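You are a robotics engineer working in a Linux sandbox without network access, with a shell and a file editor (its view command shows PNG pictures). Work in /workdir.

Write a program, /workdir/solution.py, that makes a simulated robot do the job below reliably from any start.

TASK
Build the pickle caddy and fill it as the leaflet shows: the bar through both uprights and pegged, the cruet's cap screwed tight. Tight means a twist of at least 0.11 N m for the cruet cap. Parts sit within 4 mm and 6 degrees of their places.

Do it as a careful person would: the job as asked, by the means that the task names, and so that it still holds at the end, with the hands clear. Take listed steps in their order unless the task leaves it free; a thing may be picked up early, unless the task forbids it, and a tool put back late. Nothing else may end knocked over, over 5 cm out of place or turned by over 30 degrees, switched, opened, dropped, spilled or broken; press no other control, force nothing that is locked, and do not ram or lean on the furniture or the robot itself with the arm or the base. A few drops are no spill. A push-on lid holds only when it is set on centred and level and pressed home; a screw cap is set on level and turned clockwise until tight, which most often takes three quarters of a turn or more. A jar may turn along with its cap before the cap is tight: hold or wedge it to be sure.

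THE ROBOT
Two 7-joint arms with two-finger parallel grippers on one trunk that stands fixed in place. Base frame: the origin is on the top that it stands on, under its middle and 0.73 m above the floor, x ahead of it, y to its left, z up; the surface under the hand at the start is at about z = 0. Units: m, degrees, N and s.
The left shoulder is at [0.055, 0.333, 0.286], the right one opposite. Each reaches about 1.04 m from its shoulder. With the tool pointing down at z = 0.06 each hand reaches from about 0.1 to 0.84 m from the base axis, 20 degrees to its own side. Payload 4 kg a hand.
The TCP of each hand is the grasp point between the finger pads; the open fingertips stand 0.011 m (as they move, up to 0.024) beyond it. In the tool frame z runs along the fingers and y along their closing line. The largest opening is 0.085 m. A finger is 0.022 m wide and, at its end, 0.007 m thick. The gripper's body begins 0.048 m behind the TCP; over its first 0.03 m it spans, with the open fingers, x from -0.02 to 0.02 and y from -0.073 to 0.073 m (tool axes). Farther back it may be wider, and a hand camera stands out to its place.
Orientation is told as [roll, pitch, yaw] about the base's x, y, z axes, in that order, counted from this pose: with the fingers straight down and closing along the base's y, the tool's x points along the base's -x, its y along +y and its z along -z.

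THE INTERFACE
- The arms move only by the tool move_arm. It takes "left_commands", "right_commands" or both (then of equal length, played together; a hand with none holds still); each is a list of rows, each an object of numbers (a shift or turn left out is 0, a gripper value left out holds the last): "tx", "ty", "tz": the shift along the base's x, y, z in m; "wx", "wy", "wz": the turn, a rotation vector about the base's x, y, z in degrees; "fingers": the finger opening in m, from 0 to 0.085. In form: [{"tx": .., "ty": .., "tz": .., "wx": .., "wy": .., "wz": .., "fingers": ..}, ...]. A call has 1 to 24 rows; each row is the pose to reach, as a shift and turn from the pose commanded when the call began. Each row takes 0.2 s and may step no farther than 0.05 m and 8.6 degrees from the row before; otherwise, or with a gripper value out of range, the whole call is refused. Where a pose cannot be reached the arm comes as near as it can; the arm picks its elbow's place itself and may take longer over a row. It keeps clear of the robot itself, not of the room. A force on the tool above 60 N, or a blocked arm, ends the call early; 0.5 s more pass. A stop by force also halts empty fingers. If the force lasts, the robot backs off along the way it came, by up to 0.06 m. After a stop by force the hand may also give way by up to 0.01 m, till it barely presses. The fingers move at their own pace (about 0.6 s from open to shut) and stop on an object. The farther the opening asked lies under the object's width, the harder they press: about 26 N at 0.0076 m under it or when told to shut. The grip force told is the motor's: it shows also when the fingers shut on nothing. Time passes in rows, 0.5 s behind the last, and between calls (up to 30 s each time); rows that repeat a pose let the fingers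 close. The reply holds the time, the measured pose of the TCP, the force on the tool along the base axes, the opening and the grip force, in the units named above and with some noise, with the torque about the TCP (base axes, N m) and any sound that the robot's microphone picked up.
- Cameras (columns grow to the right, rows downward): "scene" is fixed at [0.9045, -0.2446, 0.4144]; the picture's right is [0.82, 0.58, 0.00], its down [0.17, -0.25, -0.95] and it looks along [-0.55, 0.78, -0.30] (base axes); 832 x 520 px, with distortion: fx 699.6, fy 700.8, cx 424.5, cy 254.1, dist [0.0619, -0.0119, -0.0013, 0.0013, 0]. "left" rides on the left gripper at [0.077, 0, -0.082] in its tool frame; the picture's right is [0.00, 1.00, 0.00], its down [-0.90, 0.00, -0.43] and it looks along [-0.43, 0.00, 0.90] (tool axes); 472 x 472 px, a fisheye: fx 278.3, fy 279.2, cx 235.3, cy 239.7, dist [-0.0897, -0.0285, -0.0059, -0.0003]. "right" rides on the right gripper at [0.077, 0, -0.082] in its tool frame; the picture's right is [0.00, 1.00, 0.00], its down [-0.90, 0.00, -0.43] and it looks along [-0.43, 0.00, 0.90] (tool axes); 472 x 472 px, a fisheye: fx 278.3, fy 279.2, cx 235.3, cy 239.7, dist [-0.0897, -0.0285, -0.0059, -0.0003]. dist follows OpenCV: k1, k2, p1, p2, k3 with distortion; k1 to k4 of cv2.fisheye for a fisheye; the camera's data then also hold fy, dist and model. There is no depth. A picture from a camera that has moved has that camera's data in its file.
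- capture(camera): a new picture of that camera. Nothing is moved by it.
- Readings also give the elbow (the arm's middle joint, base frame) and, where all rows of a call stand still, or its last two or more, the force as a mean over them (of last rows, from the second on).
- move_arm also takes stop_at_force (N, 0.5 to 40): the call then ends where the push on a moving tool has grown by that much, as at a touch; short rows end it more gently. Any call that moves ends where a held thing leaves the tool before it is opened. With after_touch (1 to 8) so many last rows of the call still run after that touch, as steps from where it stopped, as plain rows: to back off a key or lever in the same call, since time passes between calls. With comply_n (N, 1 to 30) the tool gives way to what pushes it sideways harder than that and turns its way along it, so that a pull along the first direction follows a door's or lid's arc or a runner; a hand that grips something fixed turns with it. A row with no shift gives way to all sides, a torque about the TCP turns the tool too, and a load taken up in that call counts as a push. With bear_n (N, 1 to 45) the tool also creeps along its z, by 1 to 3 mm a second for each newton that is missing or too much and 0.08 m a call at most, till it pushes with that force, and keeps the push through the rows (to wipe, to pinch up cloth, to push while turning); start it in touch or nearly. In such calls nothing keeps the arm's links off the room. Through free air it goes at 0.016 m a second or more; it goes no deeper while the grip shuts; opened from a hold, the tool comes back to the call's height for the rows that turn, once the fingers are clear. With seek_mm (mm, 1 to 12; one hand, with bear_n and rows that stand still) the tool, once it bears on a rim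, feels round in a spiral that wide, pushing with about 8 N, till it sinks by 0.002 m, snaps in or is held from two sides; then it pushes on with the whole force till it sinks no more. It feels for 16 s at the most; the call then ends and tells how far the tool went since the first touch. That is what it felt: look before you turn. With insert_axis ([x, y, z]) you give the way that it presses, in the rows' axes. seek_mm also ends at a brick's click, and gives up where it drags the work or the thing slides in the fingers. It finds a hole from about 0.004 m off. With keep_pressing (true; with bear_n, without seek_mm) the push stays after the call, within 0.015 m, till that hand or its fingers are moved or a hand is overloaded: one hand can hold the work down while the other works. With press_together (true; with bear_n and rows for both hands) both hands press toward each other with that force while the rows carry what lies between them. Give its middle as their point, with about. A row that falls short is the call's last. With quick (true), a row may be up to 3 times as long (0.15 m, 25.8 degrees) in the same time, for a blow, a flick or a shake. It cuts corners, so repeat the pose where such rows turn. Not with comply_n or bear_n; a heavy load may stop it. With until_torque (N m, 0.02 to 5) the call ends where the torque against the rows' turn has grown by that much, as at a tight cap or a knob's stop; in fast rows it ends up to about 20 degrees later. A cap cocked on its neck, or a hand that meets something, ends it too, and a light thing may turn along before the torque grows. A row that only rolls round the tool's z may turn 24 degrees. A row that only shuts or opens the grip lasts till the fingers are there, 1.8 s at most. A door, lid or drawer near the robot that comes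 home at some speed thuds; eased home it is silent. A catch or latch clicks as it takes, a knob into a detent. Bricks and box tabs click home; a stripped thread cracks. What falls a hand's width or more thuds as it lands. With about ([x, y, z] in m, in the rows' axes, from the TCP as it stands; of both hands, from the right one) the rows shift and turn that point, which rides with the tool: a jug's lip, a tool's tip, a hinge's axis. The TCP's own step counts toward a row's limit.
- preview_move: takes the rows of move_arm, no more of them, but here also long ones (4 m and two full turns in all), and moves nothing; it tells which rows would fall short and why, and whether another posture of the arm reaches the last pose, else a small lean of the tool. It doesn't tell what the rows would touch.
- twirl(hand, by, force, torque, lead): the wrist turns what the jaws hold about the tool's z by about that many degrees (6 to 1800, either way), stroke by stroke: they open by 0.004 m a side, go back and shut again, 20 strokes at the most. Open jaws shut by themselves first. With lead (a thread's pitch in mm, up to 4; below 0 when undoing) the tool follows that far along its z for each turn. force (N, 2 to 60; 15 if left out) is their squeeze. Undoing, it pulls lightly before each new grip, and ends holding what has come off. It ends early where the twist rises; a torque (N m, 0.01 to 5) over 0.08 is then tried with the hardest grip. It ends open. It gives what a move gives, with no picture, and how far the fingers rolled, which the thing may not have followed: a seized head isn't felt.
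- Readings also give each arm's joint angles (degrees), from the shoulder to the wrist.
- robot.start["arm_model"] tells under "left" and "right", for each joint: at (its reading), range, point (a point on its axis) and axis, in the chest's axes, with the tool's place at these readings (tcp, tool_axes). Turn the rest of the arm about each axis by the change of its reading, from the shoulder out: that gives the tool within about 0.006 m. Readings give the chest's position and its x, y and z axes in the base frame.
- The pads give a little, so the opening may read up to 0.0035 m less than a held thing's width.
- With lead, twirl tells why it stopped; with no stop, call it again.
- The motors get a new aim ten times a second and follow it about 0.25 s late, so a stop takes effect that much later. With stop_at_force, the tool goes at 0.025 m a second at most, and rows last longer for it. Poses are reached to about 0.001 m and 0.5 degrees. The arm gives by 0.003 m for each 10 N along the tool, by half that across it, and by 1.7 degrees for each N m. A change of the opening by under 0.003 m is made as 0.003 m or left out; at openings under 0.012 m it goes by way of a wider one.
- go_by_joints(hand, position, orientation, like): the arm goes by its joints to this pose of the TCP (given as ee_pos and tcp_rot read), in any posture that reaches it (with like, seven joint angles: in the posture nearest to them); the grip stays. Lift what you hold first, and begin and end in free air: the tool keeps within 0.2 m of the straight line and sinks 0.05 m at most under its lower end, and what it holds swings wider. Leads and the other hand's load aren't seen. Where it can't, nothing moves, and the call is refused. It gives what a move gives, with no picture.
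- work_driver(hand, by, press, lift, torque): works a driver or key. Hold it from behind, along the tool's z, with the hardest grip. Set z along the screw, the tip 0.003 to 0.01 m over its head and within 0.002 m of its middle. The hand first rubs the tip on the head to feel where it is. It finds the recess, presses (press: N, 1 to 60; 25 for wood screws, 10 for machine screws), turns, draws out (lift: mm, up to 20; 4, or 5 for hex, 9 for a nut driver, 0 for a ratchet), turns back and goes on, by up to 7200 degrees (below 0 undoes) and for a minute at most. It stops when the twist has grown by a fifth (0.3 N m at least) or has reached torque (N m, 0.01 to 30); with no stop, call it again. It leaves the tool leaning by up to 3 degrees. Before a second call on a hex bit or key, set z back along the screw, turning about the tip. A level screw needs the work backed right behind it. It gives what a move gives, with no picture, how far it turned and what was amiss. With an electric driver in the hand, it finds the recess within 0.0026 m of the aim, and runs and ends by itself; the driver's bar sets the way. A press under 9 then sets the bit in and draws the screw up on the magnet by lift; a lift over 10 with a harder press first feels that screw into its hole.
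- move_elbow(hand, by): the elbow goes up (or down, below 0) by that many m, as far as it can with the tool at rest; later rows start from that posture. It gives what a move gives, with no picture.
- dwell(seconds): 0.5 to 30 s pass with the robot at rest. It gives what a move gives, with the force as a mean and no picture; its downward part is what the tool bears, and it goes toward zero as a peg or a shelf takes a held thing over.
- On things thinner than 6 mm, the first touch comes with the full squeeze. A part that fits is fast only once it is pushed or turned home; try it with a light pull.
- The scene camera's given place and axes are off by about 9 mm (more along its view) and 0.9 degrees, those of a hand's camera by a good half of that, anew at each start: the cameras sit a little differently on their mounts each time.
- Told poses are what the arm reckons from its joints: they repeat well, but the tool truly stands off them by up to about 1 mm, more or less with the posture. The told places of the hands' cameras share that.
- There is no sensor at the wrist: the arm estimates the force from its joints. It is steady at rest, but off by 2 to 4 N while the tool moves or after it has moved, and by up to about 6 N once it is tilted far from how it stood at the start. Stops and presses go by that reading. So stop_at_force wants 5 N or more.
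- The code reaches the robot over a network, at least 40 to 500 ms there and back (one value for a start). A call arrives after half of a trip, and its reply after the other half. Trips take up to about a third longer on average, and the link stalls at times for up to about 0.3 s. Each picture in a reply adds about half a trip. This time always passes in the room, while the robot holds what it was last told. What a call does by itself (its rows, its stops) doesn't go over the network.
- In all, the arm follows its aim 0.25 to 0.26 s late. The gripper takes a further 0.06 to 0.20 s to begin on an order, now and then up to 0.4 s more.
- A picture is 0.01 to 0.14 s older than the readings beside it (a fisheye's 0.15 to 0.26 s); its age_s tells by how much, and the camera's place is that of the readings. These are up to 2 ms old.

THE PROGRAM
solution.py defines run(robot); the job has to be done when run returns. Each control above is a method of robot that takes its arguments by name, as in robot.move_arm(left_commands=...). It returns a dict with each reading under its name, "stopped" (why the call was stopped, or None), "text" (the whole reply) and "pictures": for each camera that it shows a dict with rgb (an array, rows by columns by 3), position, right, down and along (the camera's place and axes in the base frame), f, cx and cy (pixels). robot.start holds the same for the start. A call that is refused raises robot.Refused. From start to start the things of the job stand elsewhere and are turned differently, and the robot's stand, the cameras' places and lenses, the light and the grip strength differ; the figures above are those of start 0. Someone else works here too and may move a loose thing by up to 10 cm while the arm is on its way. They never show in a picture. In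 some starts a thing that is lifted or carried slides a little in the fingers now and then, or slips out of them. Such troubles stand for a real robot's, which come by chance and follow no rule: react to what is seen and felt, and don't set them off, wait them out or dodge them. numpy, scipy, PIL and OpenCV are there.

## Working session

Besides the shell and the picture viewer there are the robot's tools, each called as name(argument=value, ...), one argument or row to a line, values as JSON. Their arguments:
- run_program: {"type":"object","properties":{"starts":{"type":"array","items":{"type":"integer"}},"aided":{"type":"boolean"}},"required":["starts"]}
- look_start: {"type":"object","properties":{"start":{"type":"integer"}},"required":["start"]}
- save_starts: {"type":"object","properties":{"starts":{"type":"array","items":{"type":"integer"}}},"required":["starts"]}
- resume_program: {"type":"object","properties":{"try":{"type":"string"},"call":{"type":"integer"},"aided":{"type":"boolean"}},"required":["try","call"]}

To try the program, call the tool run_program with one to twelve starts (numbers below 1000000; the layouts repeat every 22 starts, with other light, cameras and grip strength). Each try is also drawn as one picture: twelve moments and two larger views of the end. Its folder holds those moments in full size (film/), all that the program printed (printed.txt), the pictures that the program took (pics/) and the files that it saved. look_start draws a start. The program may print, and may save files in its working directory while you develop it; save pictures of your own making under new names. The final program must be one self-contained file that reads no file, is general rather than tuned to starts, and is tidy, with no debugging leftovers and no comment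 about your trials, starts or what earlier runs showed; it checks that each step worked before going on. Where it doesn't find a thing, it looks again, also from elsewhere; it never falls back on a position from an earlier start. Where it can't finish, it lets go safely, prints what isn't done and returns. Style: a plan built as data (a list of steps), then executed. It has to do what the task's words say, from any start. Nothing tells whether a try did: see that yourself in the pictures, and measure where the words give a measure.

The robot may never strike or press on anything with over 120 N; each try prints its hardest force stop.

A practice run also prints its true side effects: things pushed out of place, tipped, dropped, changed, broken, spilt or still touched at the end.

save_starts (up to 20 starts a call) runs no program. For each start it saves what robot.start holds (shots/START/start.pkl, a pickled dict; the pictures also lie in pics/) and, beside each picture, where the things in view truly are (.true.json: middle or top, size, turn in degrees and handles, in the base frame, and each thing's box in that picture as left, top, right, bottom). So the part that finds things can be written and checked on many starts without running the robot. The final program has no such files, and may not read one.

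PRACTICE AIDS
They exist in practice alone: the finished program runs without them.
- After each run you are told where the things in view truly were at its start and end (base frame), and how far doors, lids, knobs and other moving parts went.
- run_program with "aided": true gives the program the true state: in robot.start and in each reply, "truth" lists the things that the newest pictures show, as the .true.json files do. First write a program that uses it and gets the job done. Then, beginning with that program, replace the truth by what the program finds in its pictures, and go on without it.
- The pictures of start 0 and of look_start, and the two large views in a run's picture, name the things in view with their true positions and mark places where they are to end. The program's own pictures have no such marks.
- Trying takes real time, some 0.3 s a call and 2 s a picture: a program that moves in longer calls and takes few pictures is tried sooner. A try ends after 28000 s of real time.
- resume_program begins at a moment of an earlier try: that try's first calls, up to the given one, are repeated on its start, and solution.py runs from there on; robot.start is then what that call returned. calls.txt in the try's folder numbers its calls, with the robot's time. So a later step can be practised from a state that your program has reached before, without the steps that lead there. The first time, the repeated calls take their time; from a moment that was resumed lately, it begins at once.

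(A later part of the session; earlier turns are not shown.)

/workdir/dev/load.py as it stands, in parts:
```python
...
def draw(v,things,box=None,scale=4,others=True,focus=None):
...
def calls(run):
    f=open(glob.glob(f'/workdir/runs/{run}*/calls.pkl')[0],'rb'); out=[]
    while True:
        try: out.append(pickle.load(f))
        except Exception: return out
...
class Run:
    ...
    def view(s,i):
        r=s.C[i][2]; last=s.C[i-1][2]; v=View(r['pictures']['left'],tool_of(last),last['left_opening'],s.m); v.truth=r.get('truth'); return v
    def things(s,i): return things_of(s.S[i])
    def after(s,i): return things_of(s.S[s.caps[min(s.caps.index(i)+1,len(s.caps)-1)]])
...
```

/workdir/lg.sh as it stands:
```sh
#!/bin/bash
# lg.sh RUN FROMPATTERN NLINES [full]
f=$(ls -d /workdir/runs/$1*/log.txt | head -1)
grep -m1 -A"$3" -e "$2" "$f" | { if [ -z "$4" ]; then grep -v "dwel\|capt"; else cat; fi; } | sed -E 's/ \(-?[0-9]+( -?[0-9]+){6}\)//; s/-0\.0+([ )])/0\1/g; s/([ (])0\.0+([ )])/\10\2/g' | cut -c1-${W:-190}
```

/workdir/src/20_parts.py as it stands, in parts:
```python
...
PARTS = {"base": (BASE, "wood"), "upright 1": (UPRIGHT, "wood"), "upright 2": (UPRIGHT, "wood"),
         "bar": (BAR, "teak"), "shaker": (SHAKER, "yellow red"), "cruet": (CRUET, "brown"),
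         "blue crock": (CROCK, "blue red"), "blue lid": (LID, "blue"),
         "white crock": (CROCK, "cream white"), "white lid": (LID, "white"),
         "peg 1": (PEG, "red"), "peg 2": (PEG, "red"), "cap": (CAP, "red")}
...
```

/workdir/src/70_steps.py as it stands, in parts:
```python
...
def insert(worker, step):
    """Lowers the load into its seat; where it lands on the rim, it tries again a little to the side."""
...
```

```bash
cd /workdir; W=170 ./lg.sh 023_start2 "STEP upright 1" 75
```

```text
==== STEP upright 1 call 35 t51
FIND_STRAYS set()
  #36 move 8  t76 (342.4 892.0 224.0) (0 -0.1 -30.1) F(0.8 -2.1 -0.4) T(0.28 0.03 -0.06) op85.3 
  #39 move 14  t81 (341.7 892.4 226.0) (-0.3 -0.1 -129.9) F(0.9 -1.1 -0.1) T(0.14 0.09 -0.02) op85.3 
LOCATE 0.87 upright 1 (345.2 891.8 85.2) T0.1 err(0.2 -0.2 0.2) trueT0 yawerr0.4 sc(87 87) cpu0
TAKE upright 1 cost0.2 grip[0, 0, 125] tilt0 roll-29>-60
  #42 move 6  t84 (345.5 891.3 186.6) (0 0.1 -88.9) F(-0.3 -1.0 2.5) T(0.24 -0.10 0.04) op74.3 
  #45 move 1  t86 (345.5 891.6 176.9) (0 0.1 -88.5) F(0.9 -1.3 0.9) T(0.22 0.16 0.16) op74.3 
  #46 move 8 stop_a=8 t88 (344.9 891.5 137.6) (0 0.1 -89.0) F(0.7 -1.1 1.5) T(0.08 0.16 0.11) op74.3 
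  #47 move 1  t90 (345.0 891.6 137.5) (0.1 0.2 -89.0) F(0.8 -0.9 1.8) T(0.09 0.16 0.06) op56.0 
TAKE upright 1 (345.1 891.7 85.4) T0.2 err(0.1 -0.3 0.4) trueT0 yawerr0.2 sc(84 84) cpu0
  #48 move 4  t92 (344.8 891.7 161.6) (0.1 0.2 -89.0) F(0.3 -1.5 -2.1) T(0.13 -0.03 0) op56.0 
  #49 move 12  t95 (390.1 569.3 169.3) (-0.1 0 -84.6) F(2.2 -0.7 1.5) T(0.02 0.20 0.04) op56.0 
SEE_BASE base (382.0 656.9 24.0) T0.0 err(1.0 -0.1 0) trueT0 yawerr0.1 sc(78) cpu0
SEE_LOAD upright 1 (389.7 568.5 117.2) T0.2 err(4.7 -44.5 22.2) trueT39 yawerr1.6 inhand(-1.1 -0.3 125.1)(0 0.1 -57.3) sc(6 7 6 6 12 10) cpu1
  #52 move 1  t98 (389.4 570.2 163.3) (0.3 0.3 -85.1) F(0.6 -0.8 1.0) T(0.19 0 0.03) op56.0 
  #53 move 12 stop_a=7 t101 (390.1 570.1 141.8) (-0.1 0.1 -85.2) F(0.2 -1.1 2.3) T(0.13 -0.01 -0.07) op56.0 
INSERT height -1.4 sc(6 7 6 6 12 10) cpu1
  #54 move 4 bear_n=14 t102 (390.4 570.0 129.7) (-0.1 0.1 -85.2) F(0.9 -2.1 0.6) T(0.33 0.09 0.18) op56.0 
  #55 move 1  t103 (390.3 570.0 129.6) (-0.1 0.1 -85.2) F(0.8 -1.9 0.7) T(0.29 0.09 0.17) op65.2 
  #56 move 4  t104 (390.5 569.8 179.4) (0 0.1 -85.2) F(-0.3 -1.2 -1.6) T(0.21 -0.18 0.12) op65.2 
SEE_BASE base (381.7 657.1 24.0) T0.0 err(0.7 0.1 0) trueT0 yawerr0.2 sc(81) cpu0
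IS_SEATED False upright 1 (389.6 569.4 91.0) T0.0 err(3.6 -54.6 50.0) trueT90 yawerr-81.8 sc(7) cpu0
  #59 move 2  t108 (389.5 569.5 231.7) (0.3 -0.3 -90.0) F(1.0 -0.8 -1.8) T(0.15 0.21 0.13) op65.2 
  #62 move 14  t112 (389.7 569.3 230.7) (0 0.1 170.0) F(0.3 -0.1 0) T(0.01 -0.13 0.04) op65.2 
IS_SEATED False upright 1 (389.6 569.4 91.0) T0.0 err(3.6 -54.6 50.0) trueT90 yawerr-81.8 sc(11) cpu0
!!!! TROUBLE the upright 1 does not sit in its seat
RECOVER 
  #65 move 2  t114 (389.7 569.4 260.4) (0 0.1 170.2) F(-0.3 -1.5 -1.6) T(0.20 -0.19 0.01) op65.2 
FIND_STRAYS set()
  #66 move 2  t116 (389.3 568.9 231.2) (0.1 0 169.7) F(1.5 -0.6 2.2) T(0.18 0.14 0.07) op65.2 
  #69 move 14  t121 (389.9 569.7 230.9) (0.1 -0.1 -89.6) F(0.2 -0.9 -0.3) T(0.22 0.01 0.17) op65.2 
LOCATE 0.20 upright 1 (456.3 585.0 73.0) T0.1 err(70.3 -39.0 32.0) trueT90 yawerr8.1 sc(9 11 12 20) cpu0
  #72 move 3  t124 (456.4 585.2 212.3) (-0.5 0.1 -90.2) F(-0.4 -1.1 -0.7) T(0.16 -0.14 0.02) op65.2 
  #75 move 14  t129 (455.9 585.5 212.6) (-0.1 -0.1 170.0) F(1.1 -0.5 0.3) T(0.07 0.03 -0.01) op65.2 
LOCATE 0.26 upright 1 (453.3 651.1 73.0) T0.1 err(67.3 27.1 32.0) trueT90 yawerr8.1 sc(23 27 9 26) cpu1
  #78 move 23  t136 (300.5 849.6 279.7) (0.4 -0.2 -10.0) F(1.6 -1.3 0.3) T(0.18 0.18 0.06) op85.3 
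  #79 move 1  t136 (299.9 850.5 280.3) (0 0.1 -10.1) F(2.0 -1.8 0.5) T(0.20 0.24 0.03) op85.3 
  #82 move 7  t140 (329.2 618.7 280.4) (0.2 0 -19.8) F(0.9 1.5 -0.5) T(-0.13 0.04 0.09) op85.3 
  #85 move 10  t144 (330.6 400.3 280.0) (-0.4 0 -90.4) F(0.9 0.4 -0.3) T(-0.11 0.11 0.10) op85.3 
  #88 move 5  t146 (339.7 219.6 280.0) (0.2 0.1 -110.0) F(1.8 0.1 -0.5) T(-0.03 0.07 0.08) op85.3 
  #91 move 11  t150 (370.2 400.6 280.0) (0.3 0 -179.9) F(0.4 -2.7 0.5) T(0.40 -0.04 0.04) op85.3 
  #94 move 8  t154 (359.4 640.9 280.0) (0.2 0.1 -179.9) F(0.6 -2.0 0) T(0.33 -0.02 0.13) op85.3 
```

```bash
cd /workdir && cat > dev/calls.py <<'E'
"""calls.py RUN FROM TO: raw replies in short"""
import sys,pickle,glob,numpy as np
f=open(glob.glob(f'/workdir/runs/{sys.argv[1]}/calls.pkl')[0],'rb'); a,b=int(sys.argv[2]),int(sys.argv[3]); i=0
while i<=b:
    try: n,kw,r=pickle.load(f)
    except EOFError: break
    if i>=a and n!='capture' and not isinstance(r,str):
        print(i,n,'t%.1f'%r['t'],'op%.1f'%(r['left_opening']*1000),'grip',r['left_grip_force'],'F',r['left_wrist_force'],r['stopped'],[l for l in r['text'].split('\n') if l.strip() and not l.startswith(('left_','right_','t:','chest'))])
    i+=1
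E
python3 dev/calls.py 023_start2 46 56; grep -h -B3 "slipped" runs/0[12]*/log.txt | cut -c1-200 | head -20
```

```text
46 move_arm t88.5 op74.3 grip 0.1 F [0.7, -1.1, 1.5] None ["left joints allow a turn about the tool's z of: [220.0, -170.0]"]
47 move_arm t90.1 op56.0 grip 19.7 F [0.8, -0.9, 1.8] None ["left joints allow a turn about the tool's z of: [220.0, -170.0]"]
48 move_arm t91.5 op56.0 grip 19.6 F [0.3, -1.5, -2.1] None ["left joints allow a turn about the tool's z of: [220.0, -170.0]"]
49 move_arm t94.6 op56.0 grip 19.0 F [2.2, -0.7, 1.5] None ["left joints allow a turn about the tool's z of: [300.0, -180.0]"]
50 dwell t95.7 op56.0 grip 19.1 F [2.3, -0.6, 1.3] None []
52 move_arm t97.7 op56.0 grip 19.6 F [0.6, -0.8, 1.0] None ["left joints allow a turn about the tool's z of: [300.0, -180.0]"]
53 move_arm t100.7 op56.0 grip 19.3 F [0.2, -1.1, 2.3] None ["left joints allow a turn about the tool's z of: [300.0, -180.0]"]
54 move_arm t102.0 op56.0 grip 19.1 F [0.9, -2.1, 0.6] None ["left joints allow a turn about the tool's z of: [300.0, -180.0]"]
55 move_arm t103.0 op65.2 grip 0.0 F [0.8, -1.9, 0.7] None ["left joints allow a turn about the tool's z of: [300.0, -180.0]"]
56 move_arm t104.3 op65.2 grip 0.1 F [-0.3, -1.2, -1.6] None ["left joints allow a turn about the tool's z of: [300.0, -180.0]"]
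```

```bash
cd /workdir && cat dev/load.py dev/a1.py; ls runs/023_start2/ runs/023_start2/pics | head -30
```

```text
import glob,pickle,sys,json,time,os
sys.path.insert(0,'/workdir/dev')
from v import sheet,grid
exec(''.join(open(f).read() for f in sorted(glob.glob('/workdir/src/[0-9]*.py'))))
def tool_of(r,side='left'):
    return frame(r[side+'_ee_pos'],Rotation.from_euler('xyz',r[side+'_tcp_rot'],degrees=True).as_matrix()@np.diag([-1.,1,-1]))
TN={'caddy base':'base','white pickle crock':'white crock','blue pickle crock':'blue crock','soy cruet':'cruet','chilli shaker':'shaker','caddy upright':'upright','locking peg':'peg','carrying bar':'bar','white crock lid':'white lid','blue crock lid':'blue lid','cruet cap':'cap','pickle caddy leaflet':'leaflet','black board':'board'}
def truths(lists):
    T={}
    for L in lists:
        for t in L or []:
            if t['name'] in TN: T[(TN[t['name']],round(t['centre'][1],1) if TN[t['name']] in('upright','peg') else 0)]=t
    out={}
    for (n,_),t in sorted(T.items()):
        if n in('upright','peg'): n=n+(' 2' if n+' 1' in out else ' 1')
        out[n]=t
    return out
def true_thing(n,t):
    s,p=PARTS[n]; R=turn(Z*t['yaw']*DEG)
    return Thing(n,s,p,frame(np.array(t['centre'])-R@s.middle,R))
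def survey_data(s):
    d=pickle.load(open(glob.glob(f'/workdir/runs/007_start{s}/log.pkl')[0],'rb')); m=Mount()
    V=[View(l['pic'],tool_of(l['read']),l['read']['left_opening'],m) for l in d['log']]
    return V,m,truths([d['start']['truth']]+[l['truth'] for l in d['log']])
SURV=[1,2,3,4,6,7,9,10,11,12,13,17]
def draw(v,things,box=None,scale=4,others=True,focus=None):
    im=cv2.resize(v.rgb,None,fx=scale,fy=scale,interpolation=cv2.INTER_CUBIC)
    for t in things:
        o=Outline(v,t,[x for x in things if x is not t] if others else [])
        if len(o):
            for p,r in zip(v.pixels(carry(t.pose,o.points)),o.rim): cv2.circle(im,tuple(np.rint((p+0.5)*scale-0.5).astype(int)),1,(0,255,0) if r else (0,255,255),-1)
    if box:
        c=v.pixels(things[0].centre if focus is None else focus)*scale; h=box*scale//2
        im=cv2.copyMakeBorder(im,2*h,2*h,2*h,2*h,0); c=np.clip(c,-h,472*scale+h).astype(int)+2*h
        im=im[c[1]-h:c[1]+h,c[0]-h:c[0]+h]
    return im
def calls(run):
    f=open(glob.glob(f'/workdir/runs/{run}*/calls.pkl')[0],'rb'); out=[]
    while True:
        try: out.append(pickle.load(f))
        except Exception: return out
def run_views(run,m=None,cam='left'):
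    m=m or Mount(); V={}; last=None
    for i,(n,kw,r) in enumerate(calls(run)):
        if isinstance(r,str): continue
        if 'left_ee_pos' in r: last=r
        if n=='capture' and kw['camera']==cam:
            V[i]=View(r['pictures'][cam],tool_of(last,cam),last[cam+'_opening'],m); V[i].truth=r.get('truth')
    return V,m
def states(run):
    f=open(glob.glob(f'/workdir/runs/{run}*/states.pkl')[0],'rb'); out={}
    while True:
        try: k,v=pickle.load(f); out[k]=v
        except EOFError: return out
def things_of(st):
    out={}
    for k,(n,p) in st['things'].items():
        so,pa=PARTS[n] if n in PARTS else ({'table':TABLE,'column':COLUMN,'board':BOARD,'leaflet':LEAFLET_STAND}.get(n) or RACKS[PARTS[k[8:]][0]],'black')
        out[k]=Thing(n,so,pa,np.array(p))
    return out
class Run:
    def __init__(s,run):
        s.C=calls(run); s.S=states(run); s.m=Mount(); s.caps=[i for i,c in enumerate(s.C) if c[0]=='capture']; s.m.offset=s.S[s.caps[-1]]['mount']
    def view(s,i):
        r=s.C[i][2]; last=s.C[i-1][2]; v=View(r['pictures']['left'],tool_of(last),last['left_opening'],s.m); v.truth=r.get('truth'); return v
    def things(s,i): return things_of(s.S[i])
    def after(s,i): return things_of(s.S[s.caps[min(s.caps.index(i)+1,len(s.caps)-1)]])
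    def truth(s,i,t):
        c=[x for x in s.C[i][2].get('truth') or [] if TN.get(x['name'])==t.name.rstrip(' 12')]
        return min(c,key=lambda x:norm(t.centre-x['centre'])) if c else None
from load import *
R=Run('019_start20')
ims=[]
for i in (77,):
    v=R.view(i); T=R.things(i)
    ims.append(draw(v,[t for k,t in T.items() if k in PARTS],scale=2))
    b=T['base']; print(fit(b,[v],at_rest(b),[t for t in T.values() if t is not b],(7,4,2.5,2)),b.centre,R.truth(i,b),len(Outline(v,b,[t for t in T.values() if t is not b])))
cv2.imwrite('/tmp/a.png',np.hstack(ims)[...,::-1])
runs/023_start2/:
calls.pkl
calls.txt
film
film.png
log.txt
pics
printed.txt
solution.py
states.pkl

runs/023_start2/pics:
000_left.json
000_left.png
000_right.json
000_right.png
000_scene.json
000_scene.png
006_left.json
006_left.png
009_left.json
009_left.png
013_left.json
013_left.png
016_left.json
016_left.png
020_left.json
020_left.png
023_left.json
023_left.png
```

```bash
cd /workdir/dev && cat > show.py <<'E'
"""show.py RUN CALL[,CALL..] [names] [box]: pictures with the believed outlines -> /tmp/a.png"""
from load import *
R=Run(sys.argv[1]); ims=[]; names=sys.argv[3].split(',') if len(sys.argv)>3 and sys.argv[3] else None; box=int(sys.argv[4]) if len(sys.argv)>4 else None
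ids=[int(x) for x in sys.argv[2].split(',')]
for i in ids:
    i=min(R.caps,key=lambda c:abs(c-i)); v=R.view(i); T=R.after(i) if os.environ.get('AFTER') else R.things(i)
    ts=[T[n] for n in names if n in T] if names else [t for k,t in T.items() if k in PARTS]
    sc=max(1,round(470/box)) if box else (2 if len(ids)<2 else 1)
    ims.append(draw(v,ts,box=box,scale=sc))
while len(ims)>3 and len(ims)%3: ims.append(0*ims[0])
cv2.imwrite('/tmp/a.png',np.vstack([np.hstack(ims[k:k+3]) for k in range(0,len(ims),3)])[...,::-1])
E
python3 show.py 023_start2 44,51,58 "upright 1"
```

```text
(no output)
```

View /tmp/a.png

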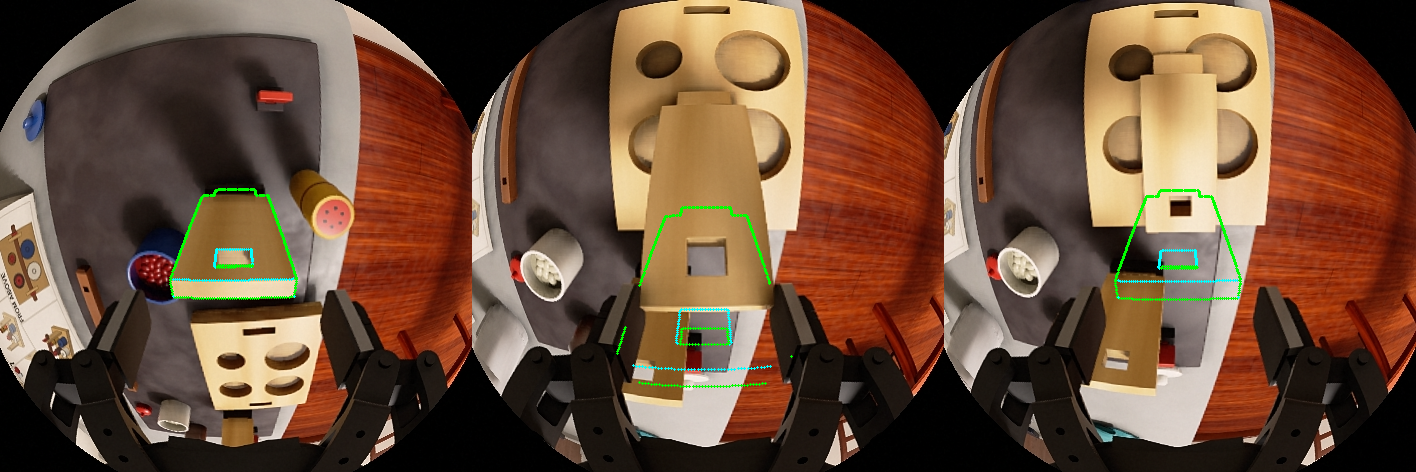

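```bash
cd /workdir && grep -h "====\|TROUBLE" runs/023_start8/log.txt | tail -16; W=150 ./lg.sh 023_start8 "STEP bar" 400 | grep -v "^  #" | cut -c1-150 | head -90
```

```text
==== STEP cruet call 208 t313
==== DONE cruet t347
==== STEP cap call 233 t347
==== DONE cap t543
==== STEP shaker call 382 t543
==== DONE shaker t578
==== STEP bar call 408 t578
!!!! TROUBLE the bar does not come to the middle
==== DONE bar t767
==== STEP peg 1 call 558 t767
!!!! TROUBLE the peg 1 does not sit in its seat
!!!! TROUBLE the peg 1 is not to be seen
!!!! TROUBLE the peg 1 is not to be seen
!!!! TROUBLE the peg 1 is not to be seen
!!!! TROUBLE the peg 1 is not to be seen
==== FAILED peg 1 t1160
==== STEP bar call 408 t578
FIND_STRAYS set()
LOCATE 0.69 bar (256.3 666.0 20.0) T0.0 err(-0.7 -1.0 0) trueT0 yawerr0.2 sc(69 76) cpu0
TAKE bar cost7.9 grip[24, 0, 0] tilt10 roll-29>-146
TAKE bar (256.6 666.2 20.0) T0.0 err(-0.4 -0.8 0) trueT0 yawerr0.2 sc(84 70) cpu0
SEE_BASE base (444.9 618.9 24.0) T0.0 err(-1.1 -0.1 0) trueT0 yawerr-0.1 sc(87) cpu0
SEE_BASE base (445.0 618.6 24.0) T0.0 err(-1.0 -0.4 0) trueT0 yawerr-0.1 sc(86) cpu0
SEE_LOAD bar (668.9 578.5 144.4) T0.2 err(0.9 -0.5 -0.6) trueT0 yawerr-0.1 inhand(22.9 -0.2 16.2)(-10.2 0.1 -56.4) sc(76 78) cpu0
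SEE_BASE base (445.0 618.7 24.0) T0.0 err(-1.0 -0.3 0) trueT0 yawerr-0.1 sc(87) cpu0
ENTER_WINDOW True tip -82.3 sc(86 76 78 87) cpu0
SEE_BASE base (444.8 618.8 24.0) T0.0 err(-1.2 -0.2 0) trueT0 yawerr-0.2 sc(73) cpu0
SLIDE_BAR tip 37.0 bar (531.4 602.7 143.8) T0.2 err(0.4 -0.3 0.8) trueT2 yawerr-0.1 sc(73) cpu0
SEE_BASE base (444.9 618.8 24.0) T0.0 err(-1.1 -0.2 0) trueT0 yawerr-0.2 sc(88) cpu0
FIND_RESTING_BAR bar (535.0 602.4 140.5) T0.6 err(0 -0.6 -1.5) trueT0 yawerr-0.3 seat(91.5 -0.2 128.5) sc(88 62 61 62 44 49) cpu1
TAKE bar cost0.1 grip[46.0, 0.0, 0.0] tilt1 roll43>51
TAKE bar (535.3 602.2 140.4) T0.6 err(0.3 -0.8 -1.6) trueT0 yawerr-0.3 sc(77 66) cpu0
SEE_BASE base (445.6 618.2 24.0) T0.0 err(-0.4 -0.8 0) trueT0 yawerr-0.2 sc(86) cpu0
SLIDE_BAR tip 75.9 bar (494.2 610.3 143.8) T0.1 err(0.2 0.3 -0.2) trueT1 yawerr-0.2 sc(86) cpu0
SEE_BASE base (445.5 618.2 24.0) T0.0 err(-0.5 -0.8 0) trueT0 yawerr-0.2 sc(87) cpu0
SEE_LOAD bar (493.8 609.5 143.8) T0.1 err(-0.2 -0.5 -0.2) trueT1 yawerr-0.1 inhand(45.5 0.8 20.0)(0.2 0 -57.3) sc(74 74) cpu0
SEE_BASE base (445.3 618.3 24.0) T0.0 err(-0.7 -0.7 0) trueT0 yawerr-0.2 sc(84) cpu0
ENTER_WINDOW True tip 92.5 sc(87 74 74 84) cpu0
SEE_BASE base (442.7 620.6 24.0) T0.0 err(26.7 -5.4 0) trueT0 yawerr-0.6 sc(19 17 13 12 15 44) cpu1
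SEE_BASE base (444.3 620.3 24.0) T0.0 err(32.3 -6.7 0) trueT0 yawerr-0.4 sc(20 50 22 10 42 52) cpu1
SEE_BASE base (444.9 620.4 24.0) T0.0 err(33.9 -6.6 0) trueT0 yawerr-0.5 sc(18 48 19 12 41 44) cpu1
SLIDE_BAR tip 126.9 bar (443.2 621.0 144.5) T0.2 err(-0.8 -1.0 1.5) trueT2 yawerr-0.3 sc(18 48 19 12 41 44) cpu4
SEE_BASE base (435.6 622.3 24.0) T0.0 err(24.6 -4.7 0) trueT0 yawerr-0.4 sc(58 58 26 16 49 49) cpu2
FIND_RESTING_BAR bar (442.6 621.1 141.0) T0.3 err(-1.4 0.1 -1.0) trueT0 yawerr-0.3 seat(7.1 -0.1 129.0) sc(49 58 57 69 56 56) cpu3
TAKE bar cost0.1 grip[4.0, 0.0, 0.0] tilt0 roll46>47
TAKE bar (442.7 621.0 141.0) T0.3 err(-1.3 0 -1.0) trueT0 yawerr-0.3 sc(74 71) cpu0
SEE_BASE base (436.3 622.0 24.0) T0.0 err(25.3 -5.0 0) trueT0 yawerr-0.4 sc(62) cpu0
SLIDE_BAR tip 125.4 bar (435.9 621.5 143.7) T0.4 err(-1.1 -0.5 -0.3) trueT1 yawerr0.7 sc(62) cpu0
SEE_BASE base (432.0 623.0 24.0) T0.0 err(21.0 -4.0 0) trueT0 yawerr-0.4 sc(63) cpu0
FIND_RESTING_BAR bar (438.1 621.5 142.3) T0.5 err(-2.9 0.5 0.3) trueT0 yawerr0.5 seat(6.2 -0.4 130.3) sc(63 55 56 60 54 60) cpu2
TAKE bar cost0.1 grip[3.0, 0.0, 0.0] tilt1 roll47>47
TAKE bar (439.0 621.1 142.3) T0.5 err(-2.0 0.1 0.3) trueT0 yawerr0.4 sc(70 59) cpu0
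SEE_BASE base (433.0 622.3 24.0) T0.0 err(22.0 -4.7 0) trueT0 yawerr-0.4 sc(64) cpu0
SLIDE_BAR tip 125.7 bar (432.4 622.8 143.9) T0.2 err(-2.6 0.8 0.9) trueT1 yawerr0.4 sc(64) cpu0
SEE_BASE base (434.1 622.5 24.0) T0.0 err(23.1 -4.5 0) trueT0 yawerr-0.4 sc(61) cpu0
FIND_RESTING_BAR bar (436.2 622.1 141.1) T0.2 err(-1.8 0.1 -0.9) trueT0 yawerr-0.4 seat(2.1 -0.1 129.1) sc(61 59 59 60 54 53) cpu1
TAKE bar cost0.1 grip[1.0, 0.0, 0.0] tilt0 roll47>47
TAKE bar (436.0 622.1 141.1) T0.2 err(-2.0 0.1 -0.9) trueT0 yawerr-0.5 sc(68 63) cpu0
SEE_BASE base (436.0 622.0 24.0) T0.0 err(25.0 -5.0 0) trueT0 yawerr-0.4 sc(61) cpu0
SEE_BASE base (437.3 621.6 24.0) T0.0 err(26.3 -5.4 0) trueT0 yawerr-0.4 sc(62) cpu0
SEE_BASE base (437.7 621.7 24.0) T0.0 err(26.7 -5.3 0) trueT0 yawerr-0.4 sc(62) cpu0
SLIDE_BAR tip 125.5 bar (437.3 621.7 144.1) T0.3 err(-1.7 0.7 0.1) trueT0 yawerr-0.5 sc(61 62 62) cpu0
!!!! TROUBLE the bar does not come to the middle
RECOVER 
FIND_STRAYS set()
SEE_BASE base (437.8 621.8 24.0) T0.0 err(26.8 -5.2 0) trueT0 yawerr-0.4 sc(59) cpu0
FIND_RESTING_BAR bar (436.9 621.3 140.9) T0.3 err(-0.1 -0.7 -1.1) trueT0 yawerr-0.4 seat(-0.9 -0.6 128.9) sc(59 62 60 62 59 48) cpu2
TAKE bar cost0.1 grip[-0.0, 0.0, 0.0] tilt0 roll47>46
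TAKE bar (436.8 621.3 140.9) T0.3 err(-0.2 -0.7 -1.1) trueT0 yawerr-0.4 sc(67 64) cpu0
SEE_BASE base (438.2 621.5 24.0) T0.0 err(27.2 -5.5 0) trueT0 yawerr-0.4 sc(64) cpu0
SLIDE_BAR tip 124.7 bar (438.1 622.3 144.0) T0.1 err(0.1 0.3 0) trueT1 yawerr-0.4 sc(64) cpu0
SEE_BASE base (436.7 622.0 24.0) T0.0 err(25.7 -5.0 0) trueT0 yawerr-0.4 sc(60) cpu0
FIND_RESTING_BAR bar (436.1 622.1 141.8) T0.2 err(-1.9 0.1 -0.2) trueT0 yawerr-0.4 seat(-0.7 0 129.8) sc(60 59 57 60 56 46) cpu2
==== DONE bar t767
==== STEP peg 1 call 558 t767
FIND_STRAYS set()
LOCATE 0.84 peg 1 (465.3 956.7 37.9) T0.1 err(-0.7 -1.3 -0.1) trueT0 yawerr0.2 sc(84 11 8 85) cpu0
TAKE peg 1 cost8.7 grip[0, 0, 45] tilt10 roll-36>43
TAKE peg 1 (465.2 956.7 37.9) T0.2 err(-0.8 -1.3 -0.1) trueT0 yawerr0.3 sc(79 84) cpu0
SEE_BASE base (436.7 622.0 24.0) T0.0 err(25.7 -5.0 0) trueT0 yawerr-0.4 sc(35 35 7 31 26 26) cpu2
FIND_BASE 
SEE_BASE base (439.1 621.6 24.0) T0.0 err(28.1 -5.4 0) trueT0 yawerr-0.4 sc(57) cpu0
SEE_LOAD peg 1 (478.2 583.5 199.7) T10.5 err(2.2 -2.5 -5.3) trueT10 yawerr0 inhand(-11.5 0 69.3)(10.4 -0.2 -56.4) sc(39 18 54 59 21 21) cpu0
SEE_BAR bar (438.0 622.1 141.8) T0.2 err(0 0.1 -0.2) trueT0 yawerr-0.4 seat(-1.3 0.3 129.8) sc(64) cpu0
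SEE_BASE base (437.5 622.1 24.0) T0.0 err(26.5 -4.9 0) trueT0 yawerr-0.4 sc(62) cpu0
SEE_LOAD peg 1 (536.7 605.5 183.7) T0.3 err(2.7 -0.5 -6.3) trueT1 yawerr-0.3 inhand(-11.5 -0.1 69.3)(10.4 -0.2 -56.4) sc(49 40 32 20 22 42) cpu0
SEE_BAR bar (435.5 622.6 141.8) T0.2 err(-2.5 0.6 -0.2) trueT0 yawerr-0.4 seat(-2.1 0.2 129.8) sc(82) cpu0
SEE_BASE base (435.9 622.3 24.0) T0.0 err(24.9 -4.7 0) trueT0 yawerr-0.3 sc(63) cpu0
SEE_LOAD peg 1 (535.5 605.6 178.2) T2.9 err(3.5 -0.4 -10.8) trueT3 yawerr-0.4 inhand(-16.9 -0.2 72.0)(14.2 -0.2 -55.5) sc(44 31 13 26 43 31) cpu1
SEE_BAR bar (435.5 622.4 141.8) T0.2 err(-18.5 2.4 -5.2) trueT6 yawerr-0.2 seat(-0.4 0 129.8) sc(75) cpu0
INSERT height 9.8 sc(31 13 26 43 31 75) cpu4
SEE_BASE base (435.2 622.5 24.0) T0.0 err(24.2 -4.5 0) trueT0 yawerr-0.4 sc(66) cpu0
IS_SEATED False peg 1 (533.6 606.4 153.5) T0.2 err(65.6 228.4 115.5) trueT0 yawerr80.7 sc(1) cpu0
IS_SEATED False peg 1 (533.6 606.4 153.5) T0.2 err(65.6 228.4 115.5) trueT0 yawerr80.7 sc(7) cpu0
!!!! TROUBLE the peg 1 does not sit in its seat
RECOVER 
FIND_STRAYS {'peg 1'}
LOCATE 0.03 peg 1 (533.6 606.4 153.5) T0.2 err(65.6 228.4 115.5) trueT0 yawerr80.7 sc(2 3 3 8) cpu0
LOCATE 0.04 peg 1 (533.6 606.4 153.5) T0.2 err(65.6 228.4 115.5) trueT0 yawerr80.7 sc(2 3 4 8) cpu0
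LOCATE 0.03 peg 1 (533.6 606.4 153.5) T0.2 err(65.6 228.4 115.5) trueT0 yawerr80.7 sc(2 3 3 7) cpu0
LOCATE 0.23 peg 1 (374.4 666.0 38.0) T0.1 err(-93.6 288.0 0) trueT0 yawerr3.2 sc(5 14 6 6 11 23) cpu1
LOCATE 0.19 peg 1 (374.4 666.0 38.0) T0.1 err(-93.6 288.0 0) trueT0 yawerr3.2 sc(11 14 18 13 9 16) cpu1
!!!! TROUBLE the peg 1 is not to be seen
RECOVER 
FIND_STRAYS {'peg 1'}
LOCATE 0.19 peg 1 (374.4 666.0 38.0) T0.1 err(-93.6 288.0 0) trueT0 yawerr3.2 sc(13 13 21 15 11 16) cpu1
```

```bash
cd /workdir && W=150 ./lg.sh 023_start8 "ENTER_WINDOW True tip 92.5" 22; echo; grep -h "STEP bar" -A400 runs/023_start0/log.txt | grep -v "^  #" | cut -c1-150 | sed -n 1,48p
```

```text
ENTER_WINDOW True tip 92.5 sc(87 74 74 84) cpu0
  #462 move 7 stop_a=9 t649 (402.0 627.3 164.6) (-0.3 0.4 169.8) F(4.2 0.2 0.6) T(-0.06 0.05 0.01) op16.0 
SEE_BASE base (442.7 620.6 24.0) T0.0 err(26.7 -5.4 0) trueT0 yawerr-0.6 sc(19 17 13 12 15 44) cpu1
  #465 move 1 stop_a=9 t652 (397.2 629.0 164.3) (0 0.3 170.3) F(5.1 -0.3 0.1) T(0 0.12 0.03) op16.0 
SEE_BASE base (444.3 620.3 24.0) T0.0 err(32.3 -6.7 0) trueT0 yawerr-0.4 sc(20 50 22 10 42 52) cpu1
  #468 move 1 stop_a=9 t655 (398.4 629.1 164.4) (0.2 0.2 170.8) F(1.2 0.8 0.9) T(-0.21 -0.29 -0.03) op16.0 
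SEE_BASE base (444.9 620.4 24.0) T0.0 err(33.9 -6.6 0) trueT0 yawerr-0.5 sc(18 48 19 12 41 44) cpu1
SLIDE_BAR tip 126.9 bar (443.2 621.0 144.5) T0.2 err(-0.8 -1.0 1.5) trueT2 yawerr-0.3 sc(18 48 19 12 41 44) cpu4
  #471 move 1  t659 (398.6 629.0 163.9) (0.2 0.3 170.8) F(3.0 1.2 4.0) T(-0.26 -0.09 -0.03) op16.0 
  #472 move 1  t660 (398.0 628.5 161.6) (0.5 -0.1 170.8) F(-0.3 1.5 0.6) T(-0.33 0.04 0.04) op25.4 
  #473 move 4  t661 (398.2 628.8 211.6) (0.5 -0.1 170.8) F(-0.4 0.4 0) T(-0.03 -0.14 -0.02) op25.4 
  #474 move 3  t663 (443.3 620.7 284.9) (-0.2 -0.1 170.3) F(-2.4 1.2 1.1) T(-0.27 -0.25 -0.04) op25.4 
  #477 move 14  t668 (443.3 621.4 284.1) (0 0.1 -90.2) F(-0.1 1.1 0.6) T(-0.10 -0.02 -0.07) op25.4 

==== STEP bar call 444 t776
FIND_STRAYS set()
LOCATE 0.78 bar (228.7 585.9 20.0) T0.0 err(0.7 -1.1 -0.0) trueT0 yawerr-0.3 sc(78 79) cpu0
TAKE bar cost2.3 grip[24, 0, 0] tilt0 roll-42>-65
TAKE bar (228.9 586.0 20.0) T0.0 err(0.9 -1.0 0.0) trueT0 yawerr-0.3 sc(85 77) cpu0
SEE_BASE base (351.1 692.8 24.0) T0.0 err(1.1 -1.2 -0.0) trueT0 yawerr0.3 sc(90) cpu0
SEE_BASE base (350.9 692.7 24.0) T0.0 err(0.9 -1.3 -0.0) trueT0 yawerr0.3 sc(90) cpu0
SEE_LOAD bar (337.6 466.4 144.0) T0.1 err(0.6 -0.6 1.0) trueT1 yawerr0.2 inhand(23.4 0.7 19.4)(-0.2 -0.3 -57.3) sc(80 84) cpu0
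SEE_BASE base (351.1 693.0 24.0) T0.0 err(1.1 -1.0 -0.0) trueT0 yawerr0.2 sc(92) cpu0
ENTER_WINDOW True tip -81.9 sc(90 80 84 92) cpu0
SEE_BASE base (351.1 692.6 24.0) T0.0 err(1.1 -1.4 -0.0) trueT0 yawerr0.2 sc(89) cpu0
SLIDE_BAR tip 36.9 bar (345.6 604.7 143.6) T0.1 err(0.6 -1.3 1.6) trueT1 yawerr0.1 sc(89) cpu0
SEE_BASE base (351.1 692.9 24.0) T0.0 err(1.1 -1.1 -0.0) trueT0 yawerr0.3 sc(94) cpu0
FIND_RESTING_BAR bar (345.3 601.2 141.9) T0.1 err(0.3 -0.8 -0.1) trueT0 yawerr0.0 seat(-91.9 -0.2 129.9) sc(94 84 83 85 58 83) cpu2
TAKE bar cost0.0 grip[-46.0, 0.0, 0.0] tilt0 roll-39>-33
TAKE bar (345.2 601.4 141.9) T0.1 err(0.2 -0.6 -0.1) trueT0 yawerr0.0 sc(80 84) cpu0
SEE_BASE base (351.1 693.2 24.0) T0.0 err(1.1 -0.8 -0.0) trueT0 yawerr0.2 sc(88) cpu0
SLIDE_BAR tip 74.2 bar (347.5 642.5 143.8) T0.2 err(-0.5 -0.5 0.8) trueT1 yawerr0.0 sc(88) cpu0
SEE_BASE base (351.2 693.2 24.0) T0.0 err(1.2 -0.8 -0.0) trueT0 yawerr0.2 sc(89) cpu0
SEE_LOAD bar (348.3 642.2 143.8) T0.2 err(0.3 -0.8 0.8) trueT1 yawerr0.1 inhand(-46.2 0.6 19.3)(0.0 -0.2 -57.3) sc(65 67) cpu0
SEE_BASE base (351.0 693.3 24.0) T0.0 err(1.0 -0.7 -0.0) trueT0 yawerr0.2 sc(92) cpu0
ENTER_WINDOW True tip 93.8 sc(89 65 67 92) cpu0
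SEE_BASE base (351.0 692.9 24.0) T0.0 err(1.0 -1.1 -0.0) trueT0 yawerr0.3 sc(87) cpu0
SLIDE_BAR tip 125.6 bar (351.5 693.5 144.0) T0.2 err(0.5 -1.5 1.0) trueT1 yawerr0.1 sc(87) cpu0
SEE_BASE base (351.0 693.3 24.0) T0.0 err(1.0 -0.7 -0.0) trueT0 yawerr0.2 sc(92) cpu0
FIND_RESTING_BAR bar (350.7 690.1 142.0) T0.2 err(0.7 -0.9 -0.0) trueT0 yawerr0.3 seat(-3.3 0.1 130.0) sc(92 83 82 84 79 80) cpu2
TAKE bar cost0.0 grip[-2.0, 0.0, 0.0] tilt0 roll-36>-36
TAKE bar (350.7 690.0 142.0) T0.2 err(0.7 -1.0 -0.0) trueT0 yawerr0.3 sc(82 83) cpu0
SEE_BASE base (351.1 693.6 24.0) T0.0 err(1.1 -0.4 -0.0) trueT0 yawerr0.2 sc(88) cpu0
SLIDE_BAR tip 124.8 bar (351.5 693.4 143.2) T0.2 err(-0.5 -0.6 0.2) trueT0 yawerr0.3 sc(88) cpu0
SEE_BASE base (351.1 693.4 24.0) T0.0 err(1.1 -0.6 -0.0) trueT0 yawerr0.2 sc(94) cpu0
FIND_RESTING_BAR bar (351.6 691.2 142.4) T0.3 err(0.6 -0.8 0.4) trueT0 yawerr0.2 seat(-2.2 -0.6 130.4) sc(94 84 84 84 73 80) cpu1
TAKE bar cost0.0 grip[-1.0, 0.0, 0.0] tilt0 roll-36>-36
TAKE bar (351.5 691.3 142.4) T0.3 err(0.5 -0.7 0.4) trueT0 yawerr0.2 sc(82 84) cpu0
SEE_BASE base (351.1 693.4 24.0) T0.0 err(1.1 -0.6 -0.0) trueT0 yawerr0.2 sc(89) cpu0
SLIDE_BAR tip 124.7 bar (351.2 693.1 143.9) T0.2 err(0.2 -0.9 0.9) trueT0 yawerr0.2 sc(89) cpu0
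SEE_BASE base (350.9 693.4 24.0) T0.0 err(0.9 -0.6 -0.0) trueT0 yawerr0.2 sc(92) cpu0
FIND_RESTING_BAR bar (351.2 692.7 141.1) T0.1 err(0.2 -1.3 -0.9) trueT0 yawerr0.3 seat(-0.7 -0.3 129.1) sc(92 84 84 84 80 77) cpu2
TAKE bar cost0.0 grip[-0.0, 0.0, 0.0] tilt0 roll-36>-36
TAKE bar (351.3 692.8 141.1) T0.1 err(0.3 -1.2 -0.9) trueT0 yawerr0.3 sc(81 82) cpu0
SEE_BASE base (350.9 693.5 24.0) T0.0 err(0.9 -0.5 -0.0) trueT0 yawerr0.2 sc(88) cpu0
SLIDE_BAR tip 125.4 bar (351.4 693.9 143.9) T0.4 err(-0.6 -1.1 -1.1) trueT1 yawerr0.3 sc(88) cpu0
!!!! TROUBLE the bar does not come to the middle
RECOVER 
FIND_STRAYS set()
SEE_BASE base (351.0 693.3 24.0) T0.0 err(1.0 -0.7 -0.0) trueT0 yawerr0.3 sc(92) cpu0
FIND_RESTING_BAR bar (350.7 692.8 141.6) T0.3 err(0.7 -1.2 -0.4) trueT0 yawerr0.3 seat(-0.5 0.3 129.7) sc(92 85 85 85 82 78) cpu2
==== DONE bar t964
```

```bash
cd /workdir && for s in 1 5 6; do grep -h "STEP bar" -A400 runs/023_start$s/log.txt | grep -v "^  #" | cut -c1-150 | sed -n 1,9p; done; cat dev/t5.py | head -40
```

```text
==== STEP bar call 495 t735
FIND_STRAYS set()
LOCATE 0.61 bar (225.3 697.8 20.0) T0.0 err(0.3 -2.2 0.0) trueT0 yawerr0.2 sc(61 62) cpu0
TAKE bar cost1.9 grip[24, 0, 0] tilt0 roll-27>-58
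!!!! TROUBLE the hand met something on its way to the bar
RECOVER 
FIND_STRAYS set()
LOCATE 0.41 bar (254.6 555.8 20.0) T90.0 err(1.6 -86.2 -0.0) trueT0 yawerr0.1 sc(6 12 41 41 41) cpu1
LOCATE 0.70 bar (252.5 641.2 20.0) T90.0 err(-0.5 -0.8 -0.0) trueT0 yawerr0.1 sc(46 46 57 70 70 68) cpu1
==== STEP bar call 451 t737
FIND_STRAYS set()
LOCATE 0.78 bar (245.9 673.3 20.0) T90.0 err(-0.1 -0.7 -0.0) trueT0 yawerr-0.1 sc(77 78 78) cpu1
SET_RIGHT bar
!!!! TROUBLE the bar cannot be reached
RECOVER 
FIND_STRAYS set()
LOCATE 0.69 bar (246.1 673.5 20.0) T90.0 err(0.1 -0.5 -0.0) trueT0 yawerr-0.1 sc(69 68 71) cpu0
SET_RIGHT bar
==== STEP bar call 462 t772
FIND_STRAYS set()
LOCATE 0.82 bar (272.5 566.2 20.0) T90.0 err(0.5 1.2 -0.0) trueT0 yawerr0.3 sc(82 81 82) cpu0
SET_RIGHT bar
!!!! TROUBLE the bar cannot be reached
RECOVER 
FIND_STRAYS set()
LOCATE 0.81 bar (272.5 566.1 20.0) T90.0 err(0.5 1.1 -0.0) trueT0 yawerr0.3 sc(81 80 82) cpu0
SET_RIGHT bar
# offline: bar plans for all layouts from the true places
from load import *
class FakeArm: opening=0.04; pose=SURVEY[1]
def world(s):
    T=truths([json.load(open(f)) if isinstance(json.load(open(f)),list) else json.load(open(f))['things'] for f in glob.glob(f'/workdir/shots/{s}/pics/*.true.json')])
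    w=Worker.__new__(Worker); w.arm=FakeArm(); w.seats={}; w.failed_takes=[]; w.load=None
    w.things={'table':Thing('table',TABLE,pose=frame(0.6*X)),'column':Thing('column',COLUMN,pose=frame(SHOULDER*(1,1,0)))}
    T.setdefault('board',dict(centre=[0.37,0.65,0.015],yaw=90)); T.setdefault('leaflet',dict(centre=[0.09,0.64,0.133]))
    b=T['board']; w.things['board']=Thing('board',BOARD,None,frame((*b['centre'][:2],0),turn((b['yaw']-90)*DEG*Z)))
    l=T['leaflet']; Rl=turn(LEAFLET_SLOPE*Y); w.things['leaflet']=Thing('leaflet',LEAFLET_STAND,None,frame(np.array(l['centre'])-Rl@LEAFLET.middle,Rl))
    for n in('base','bar'): w.things[n]=true_thing(n,T[n])
    for k,y in((1,-0.29),(2,0.29)): w.things[f'peg {k}']=Thing(f'peg {k}',PEG,'red',carry_pose(w.things['board'].pose,frame((0.1,y,0.012),turn(np.pi/2*Z))))
    for st in PLAN[:9]: w.things[st.part]=Thing(st.part,*PARTS[st.part],st.seat(w))
    return w
def carry_pose(a,b): return a@b
for s in range(22):
    try: w=world(s)
    except KeyError as e: print(s,'no',e); continue
    bar=w.things['bar']; others=w.others(bar); out=[]
    for lying, direction in itertools.product((bar.pose, bar.pose @ HALF_TURN), np.outer((1, -1), w.base.pose[:3, 0])):
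        entry = bar_with_tip_at(w, direction, -OUTER_FACE - 8 * MM)
        room = gaps(carry(entry @ frame(-10 * MM * X), BAR.skin), others).min()
        hold = room > 8 * MM and find_hold(bar.at(lying), entry, others, [BAR_GRIP], SLANTS[:7])
        if hold and strain(shifted(hold.leave, 135 * MM * direction)) < np.inf:
            out.append((round(hold.cost,1),round(heading(direction)/DEG),'lean%.0f'%(180-tilt_of(hold.take)/DEG),round(polar(hold.take)[3]/DEG),round(polar(hold.leave)[3]/DEG),round(polar(shifted(hold.leave, 135 * MM * direction))[3]/DEG)))
    print(s,np.round(w.base.centre[:2],3),sorted(out)[:2])
```

```bash
cd /workdir && W=170 ./lg.sh 023_start1 "STEP bar" 24; grep -h -m1 -A18 "^SURVEY" runs/023_start1/log.txt | cut -c1-120 | grep -i "leaf\|board\|table\|bar"; grep -h "    leaflet" runs/023*/log.txt | cut -c1-100
```

```text
==== STEP bar call 495 t735
FIND_STRAYS set()
  #496 move 4  t738 (224.9 701.4 159.9) (0.1 0.2 -129.9) F(-0.1 -0.1 -0.9) T(0.19 -0.07 0.06) op43.2 ['stops so far: 1']
  #499 move 14  t742 (225.9 701.6 160.4) (0.1 0 -29.6) F(-0.6 1.9 -1.3) T(-0.14 -0.11 0.06) op43.2 ['stops so far: 1']
LOCATE 0.61 bar (225.3 697.8 20.0) T0.0 err(0.3 -2.2 0) trueT0 yawerr0.2 sc(61 62) cpu0
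TAKE bar cost1.9 grip[24, 0, 0] tilt0 roll-27>-58
  #502 move 9  t747 (224.5 674.0 89.2) (-0.3 -0.1 -89.9) F(-0.6 1.3 0.3) T(0.01 -0.14 0.07) op34.4 ['stops so far: 1']
  #505 move 1  t749 (225.7 673.8 79.4) (0.1 0.3 -89.8) F(-1.9 1.3 0) T(-0.02 -0.37 0.14) op34.4 ['stops so far: 1']
  #506 move 8 stop_a=8 t751 (225.9 673.9 51.3) (0.2 -0.3 -89.7) F(-1.8 0 1.0) T(0.15 -0.09 0.09) op34.4 ['stops so far: 1', "stopped in row 8 (left hand): the force on th
!!!! TROUBLE the hand met something on its way to the bar
RECOVER 
  #507 move 3  t752 (225.3 674.0 80.9) (0.1 -0.3 -89.8) F(-2.2 0.4 -3.2) T(0.18 -0.33 -0.03) op34.4 ['stops so far: 1']
FIND_STRAYS set()
  #508 move 4  t754 (225.6 697.9 160.0) (-0.1 0.2 -89.8) F(-1.1 0.4 -2.3) T(0.16 -0.18 -0.01) op34.4 ['stops so far: 1']
  #511 move 14  t759 (225.7 698.3 160.3) (0.2 0 169.8) F(-2.0 -0.6 -1.6) T(0.25 -0.47 0) op34.4 ['stops so far: 1']
SURVEY table (-983.3 0.0 -15.0) T0.0
    board (335.7 700.2 6.0) T0.0
    leaflet (-17.6 549.8 76.8) T54.0
    bar (225.7 702.1 20.0) T0.0 err(0.7 2.1 -0.0) trueT0 yawerr-0.6
    leaflet (7.9 654.9 76.8) T54.0
    leaflet (-17.6 549.8 76.8) T54.0
    leaflet (18.0 651.4 76.8) T54.0
    leaflet (-38.2 602.7 76.8) T54.0
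    leaflet (-84.1 689.5 76.8) T54.0
    leaflet (-33.3 672.2 76.8) T54.0
    leaflet (23.7 660.4 76.8) T54.0
    leaflet (9.8 628.9 76.8) T54.0
    leaflet (21.0 647.7 76.8) T54.0
    leaflet (-34.5 653.9 76.8) T54.0
    leaflet (12.9 628.5 76.8) T54.0
    leaflet (8.3 585.3 76.8) T54.0
```

```bash
cd /workdir && grep -h "stopped in\|blocked\|TROUBLE\|SET_RIGHT" runs/023_start1/log.txt | grep -v "stop_a" | cut -c1-260 | head; python3 - <<'E'
import sys; sys.path.insert(0,'/workdir/dev')
from load import *
C=calls('023_start1/'[:-1]+'/') if 0 else None
f=open('/workdir/runs/023_start1/calls.pkl','rb'); i=0; last=None
while True:
    try: n,kw,r=pickle.load(f)
    except EOFError: break
    if not isinstance(r,str):
        for t in r.get('truth') or []:
            if t['name']=='pickle caddy leaflet' and (t['centre'],t['yaw'])!=last: last=(t['centre'],t['yaw']); print(i,last)
    i+=1
E
```

```text
SET_RIGHT white lid
SET_RIGHT cruet
SET_RIGHT cap
SET_RIGHT shaker
SET_RIGHT shaker
SET_RIGHT shaker
  #461 move 1  t683 (184.6 920.4 70.5) (-0.1 45.0 -134.8) F(-2.2 3.4 0.7) T(-0.37 -0.46 0.06) op52.5 (-123 58 -46 108 -13 -4 72) ['the left forearm leant on something, up to 34 N', 'stops so far: 1', 'stopped in row 1 (left hand): the arm was blocked; the comm
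!!!! TROUBLE the hand met something on its way to the bar
SET_RIGHT bar
!!!! TROUBLE the bar cannot be reached
0 ([0.059, 0.643, 0.133], 92.0)
458 ([0.05, 0.642, 0.133], 94.0)
459 ([0.049, 0.642, 0.133], 94.0)
461 ([0.047, 0.642, 0.133], 95.0)
```

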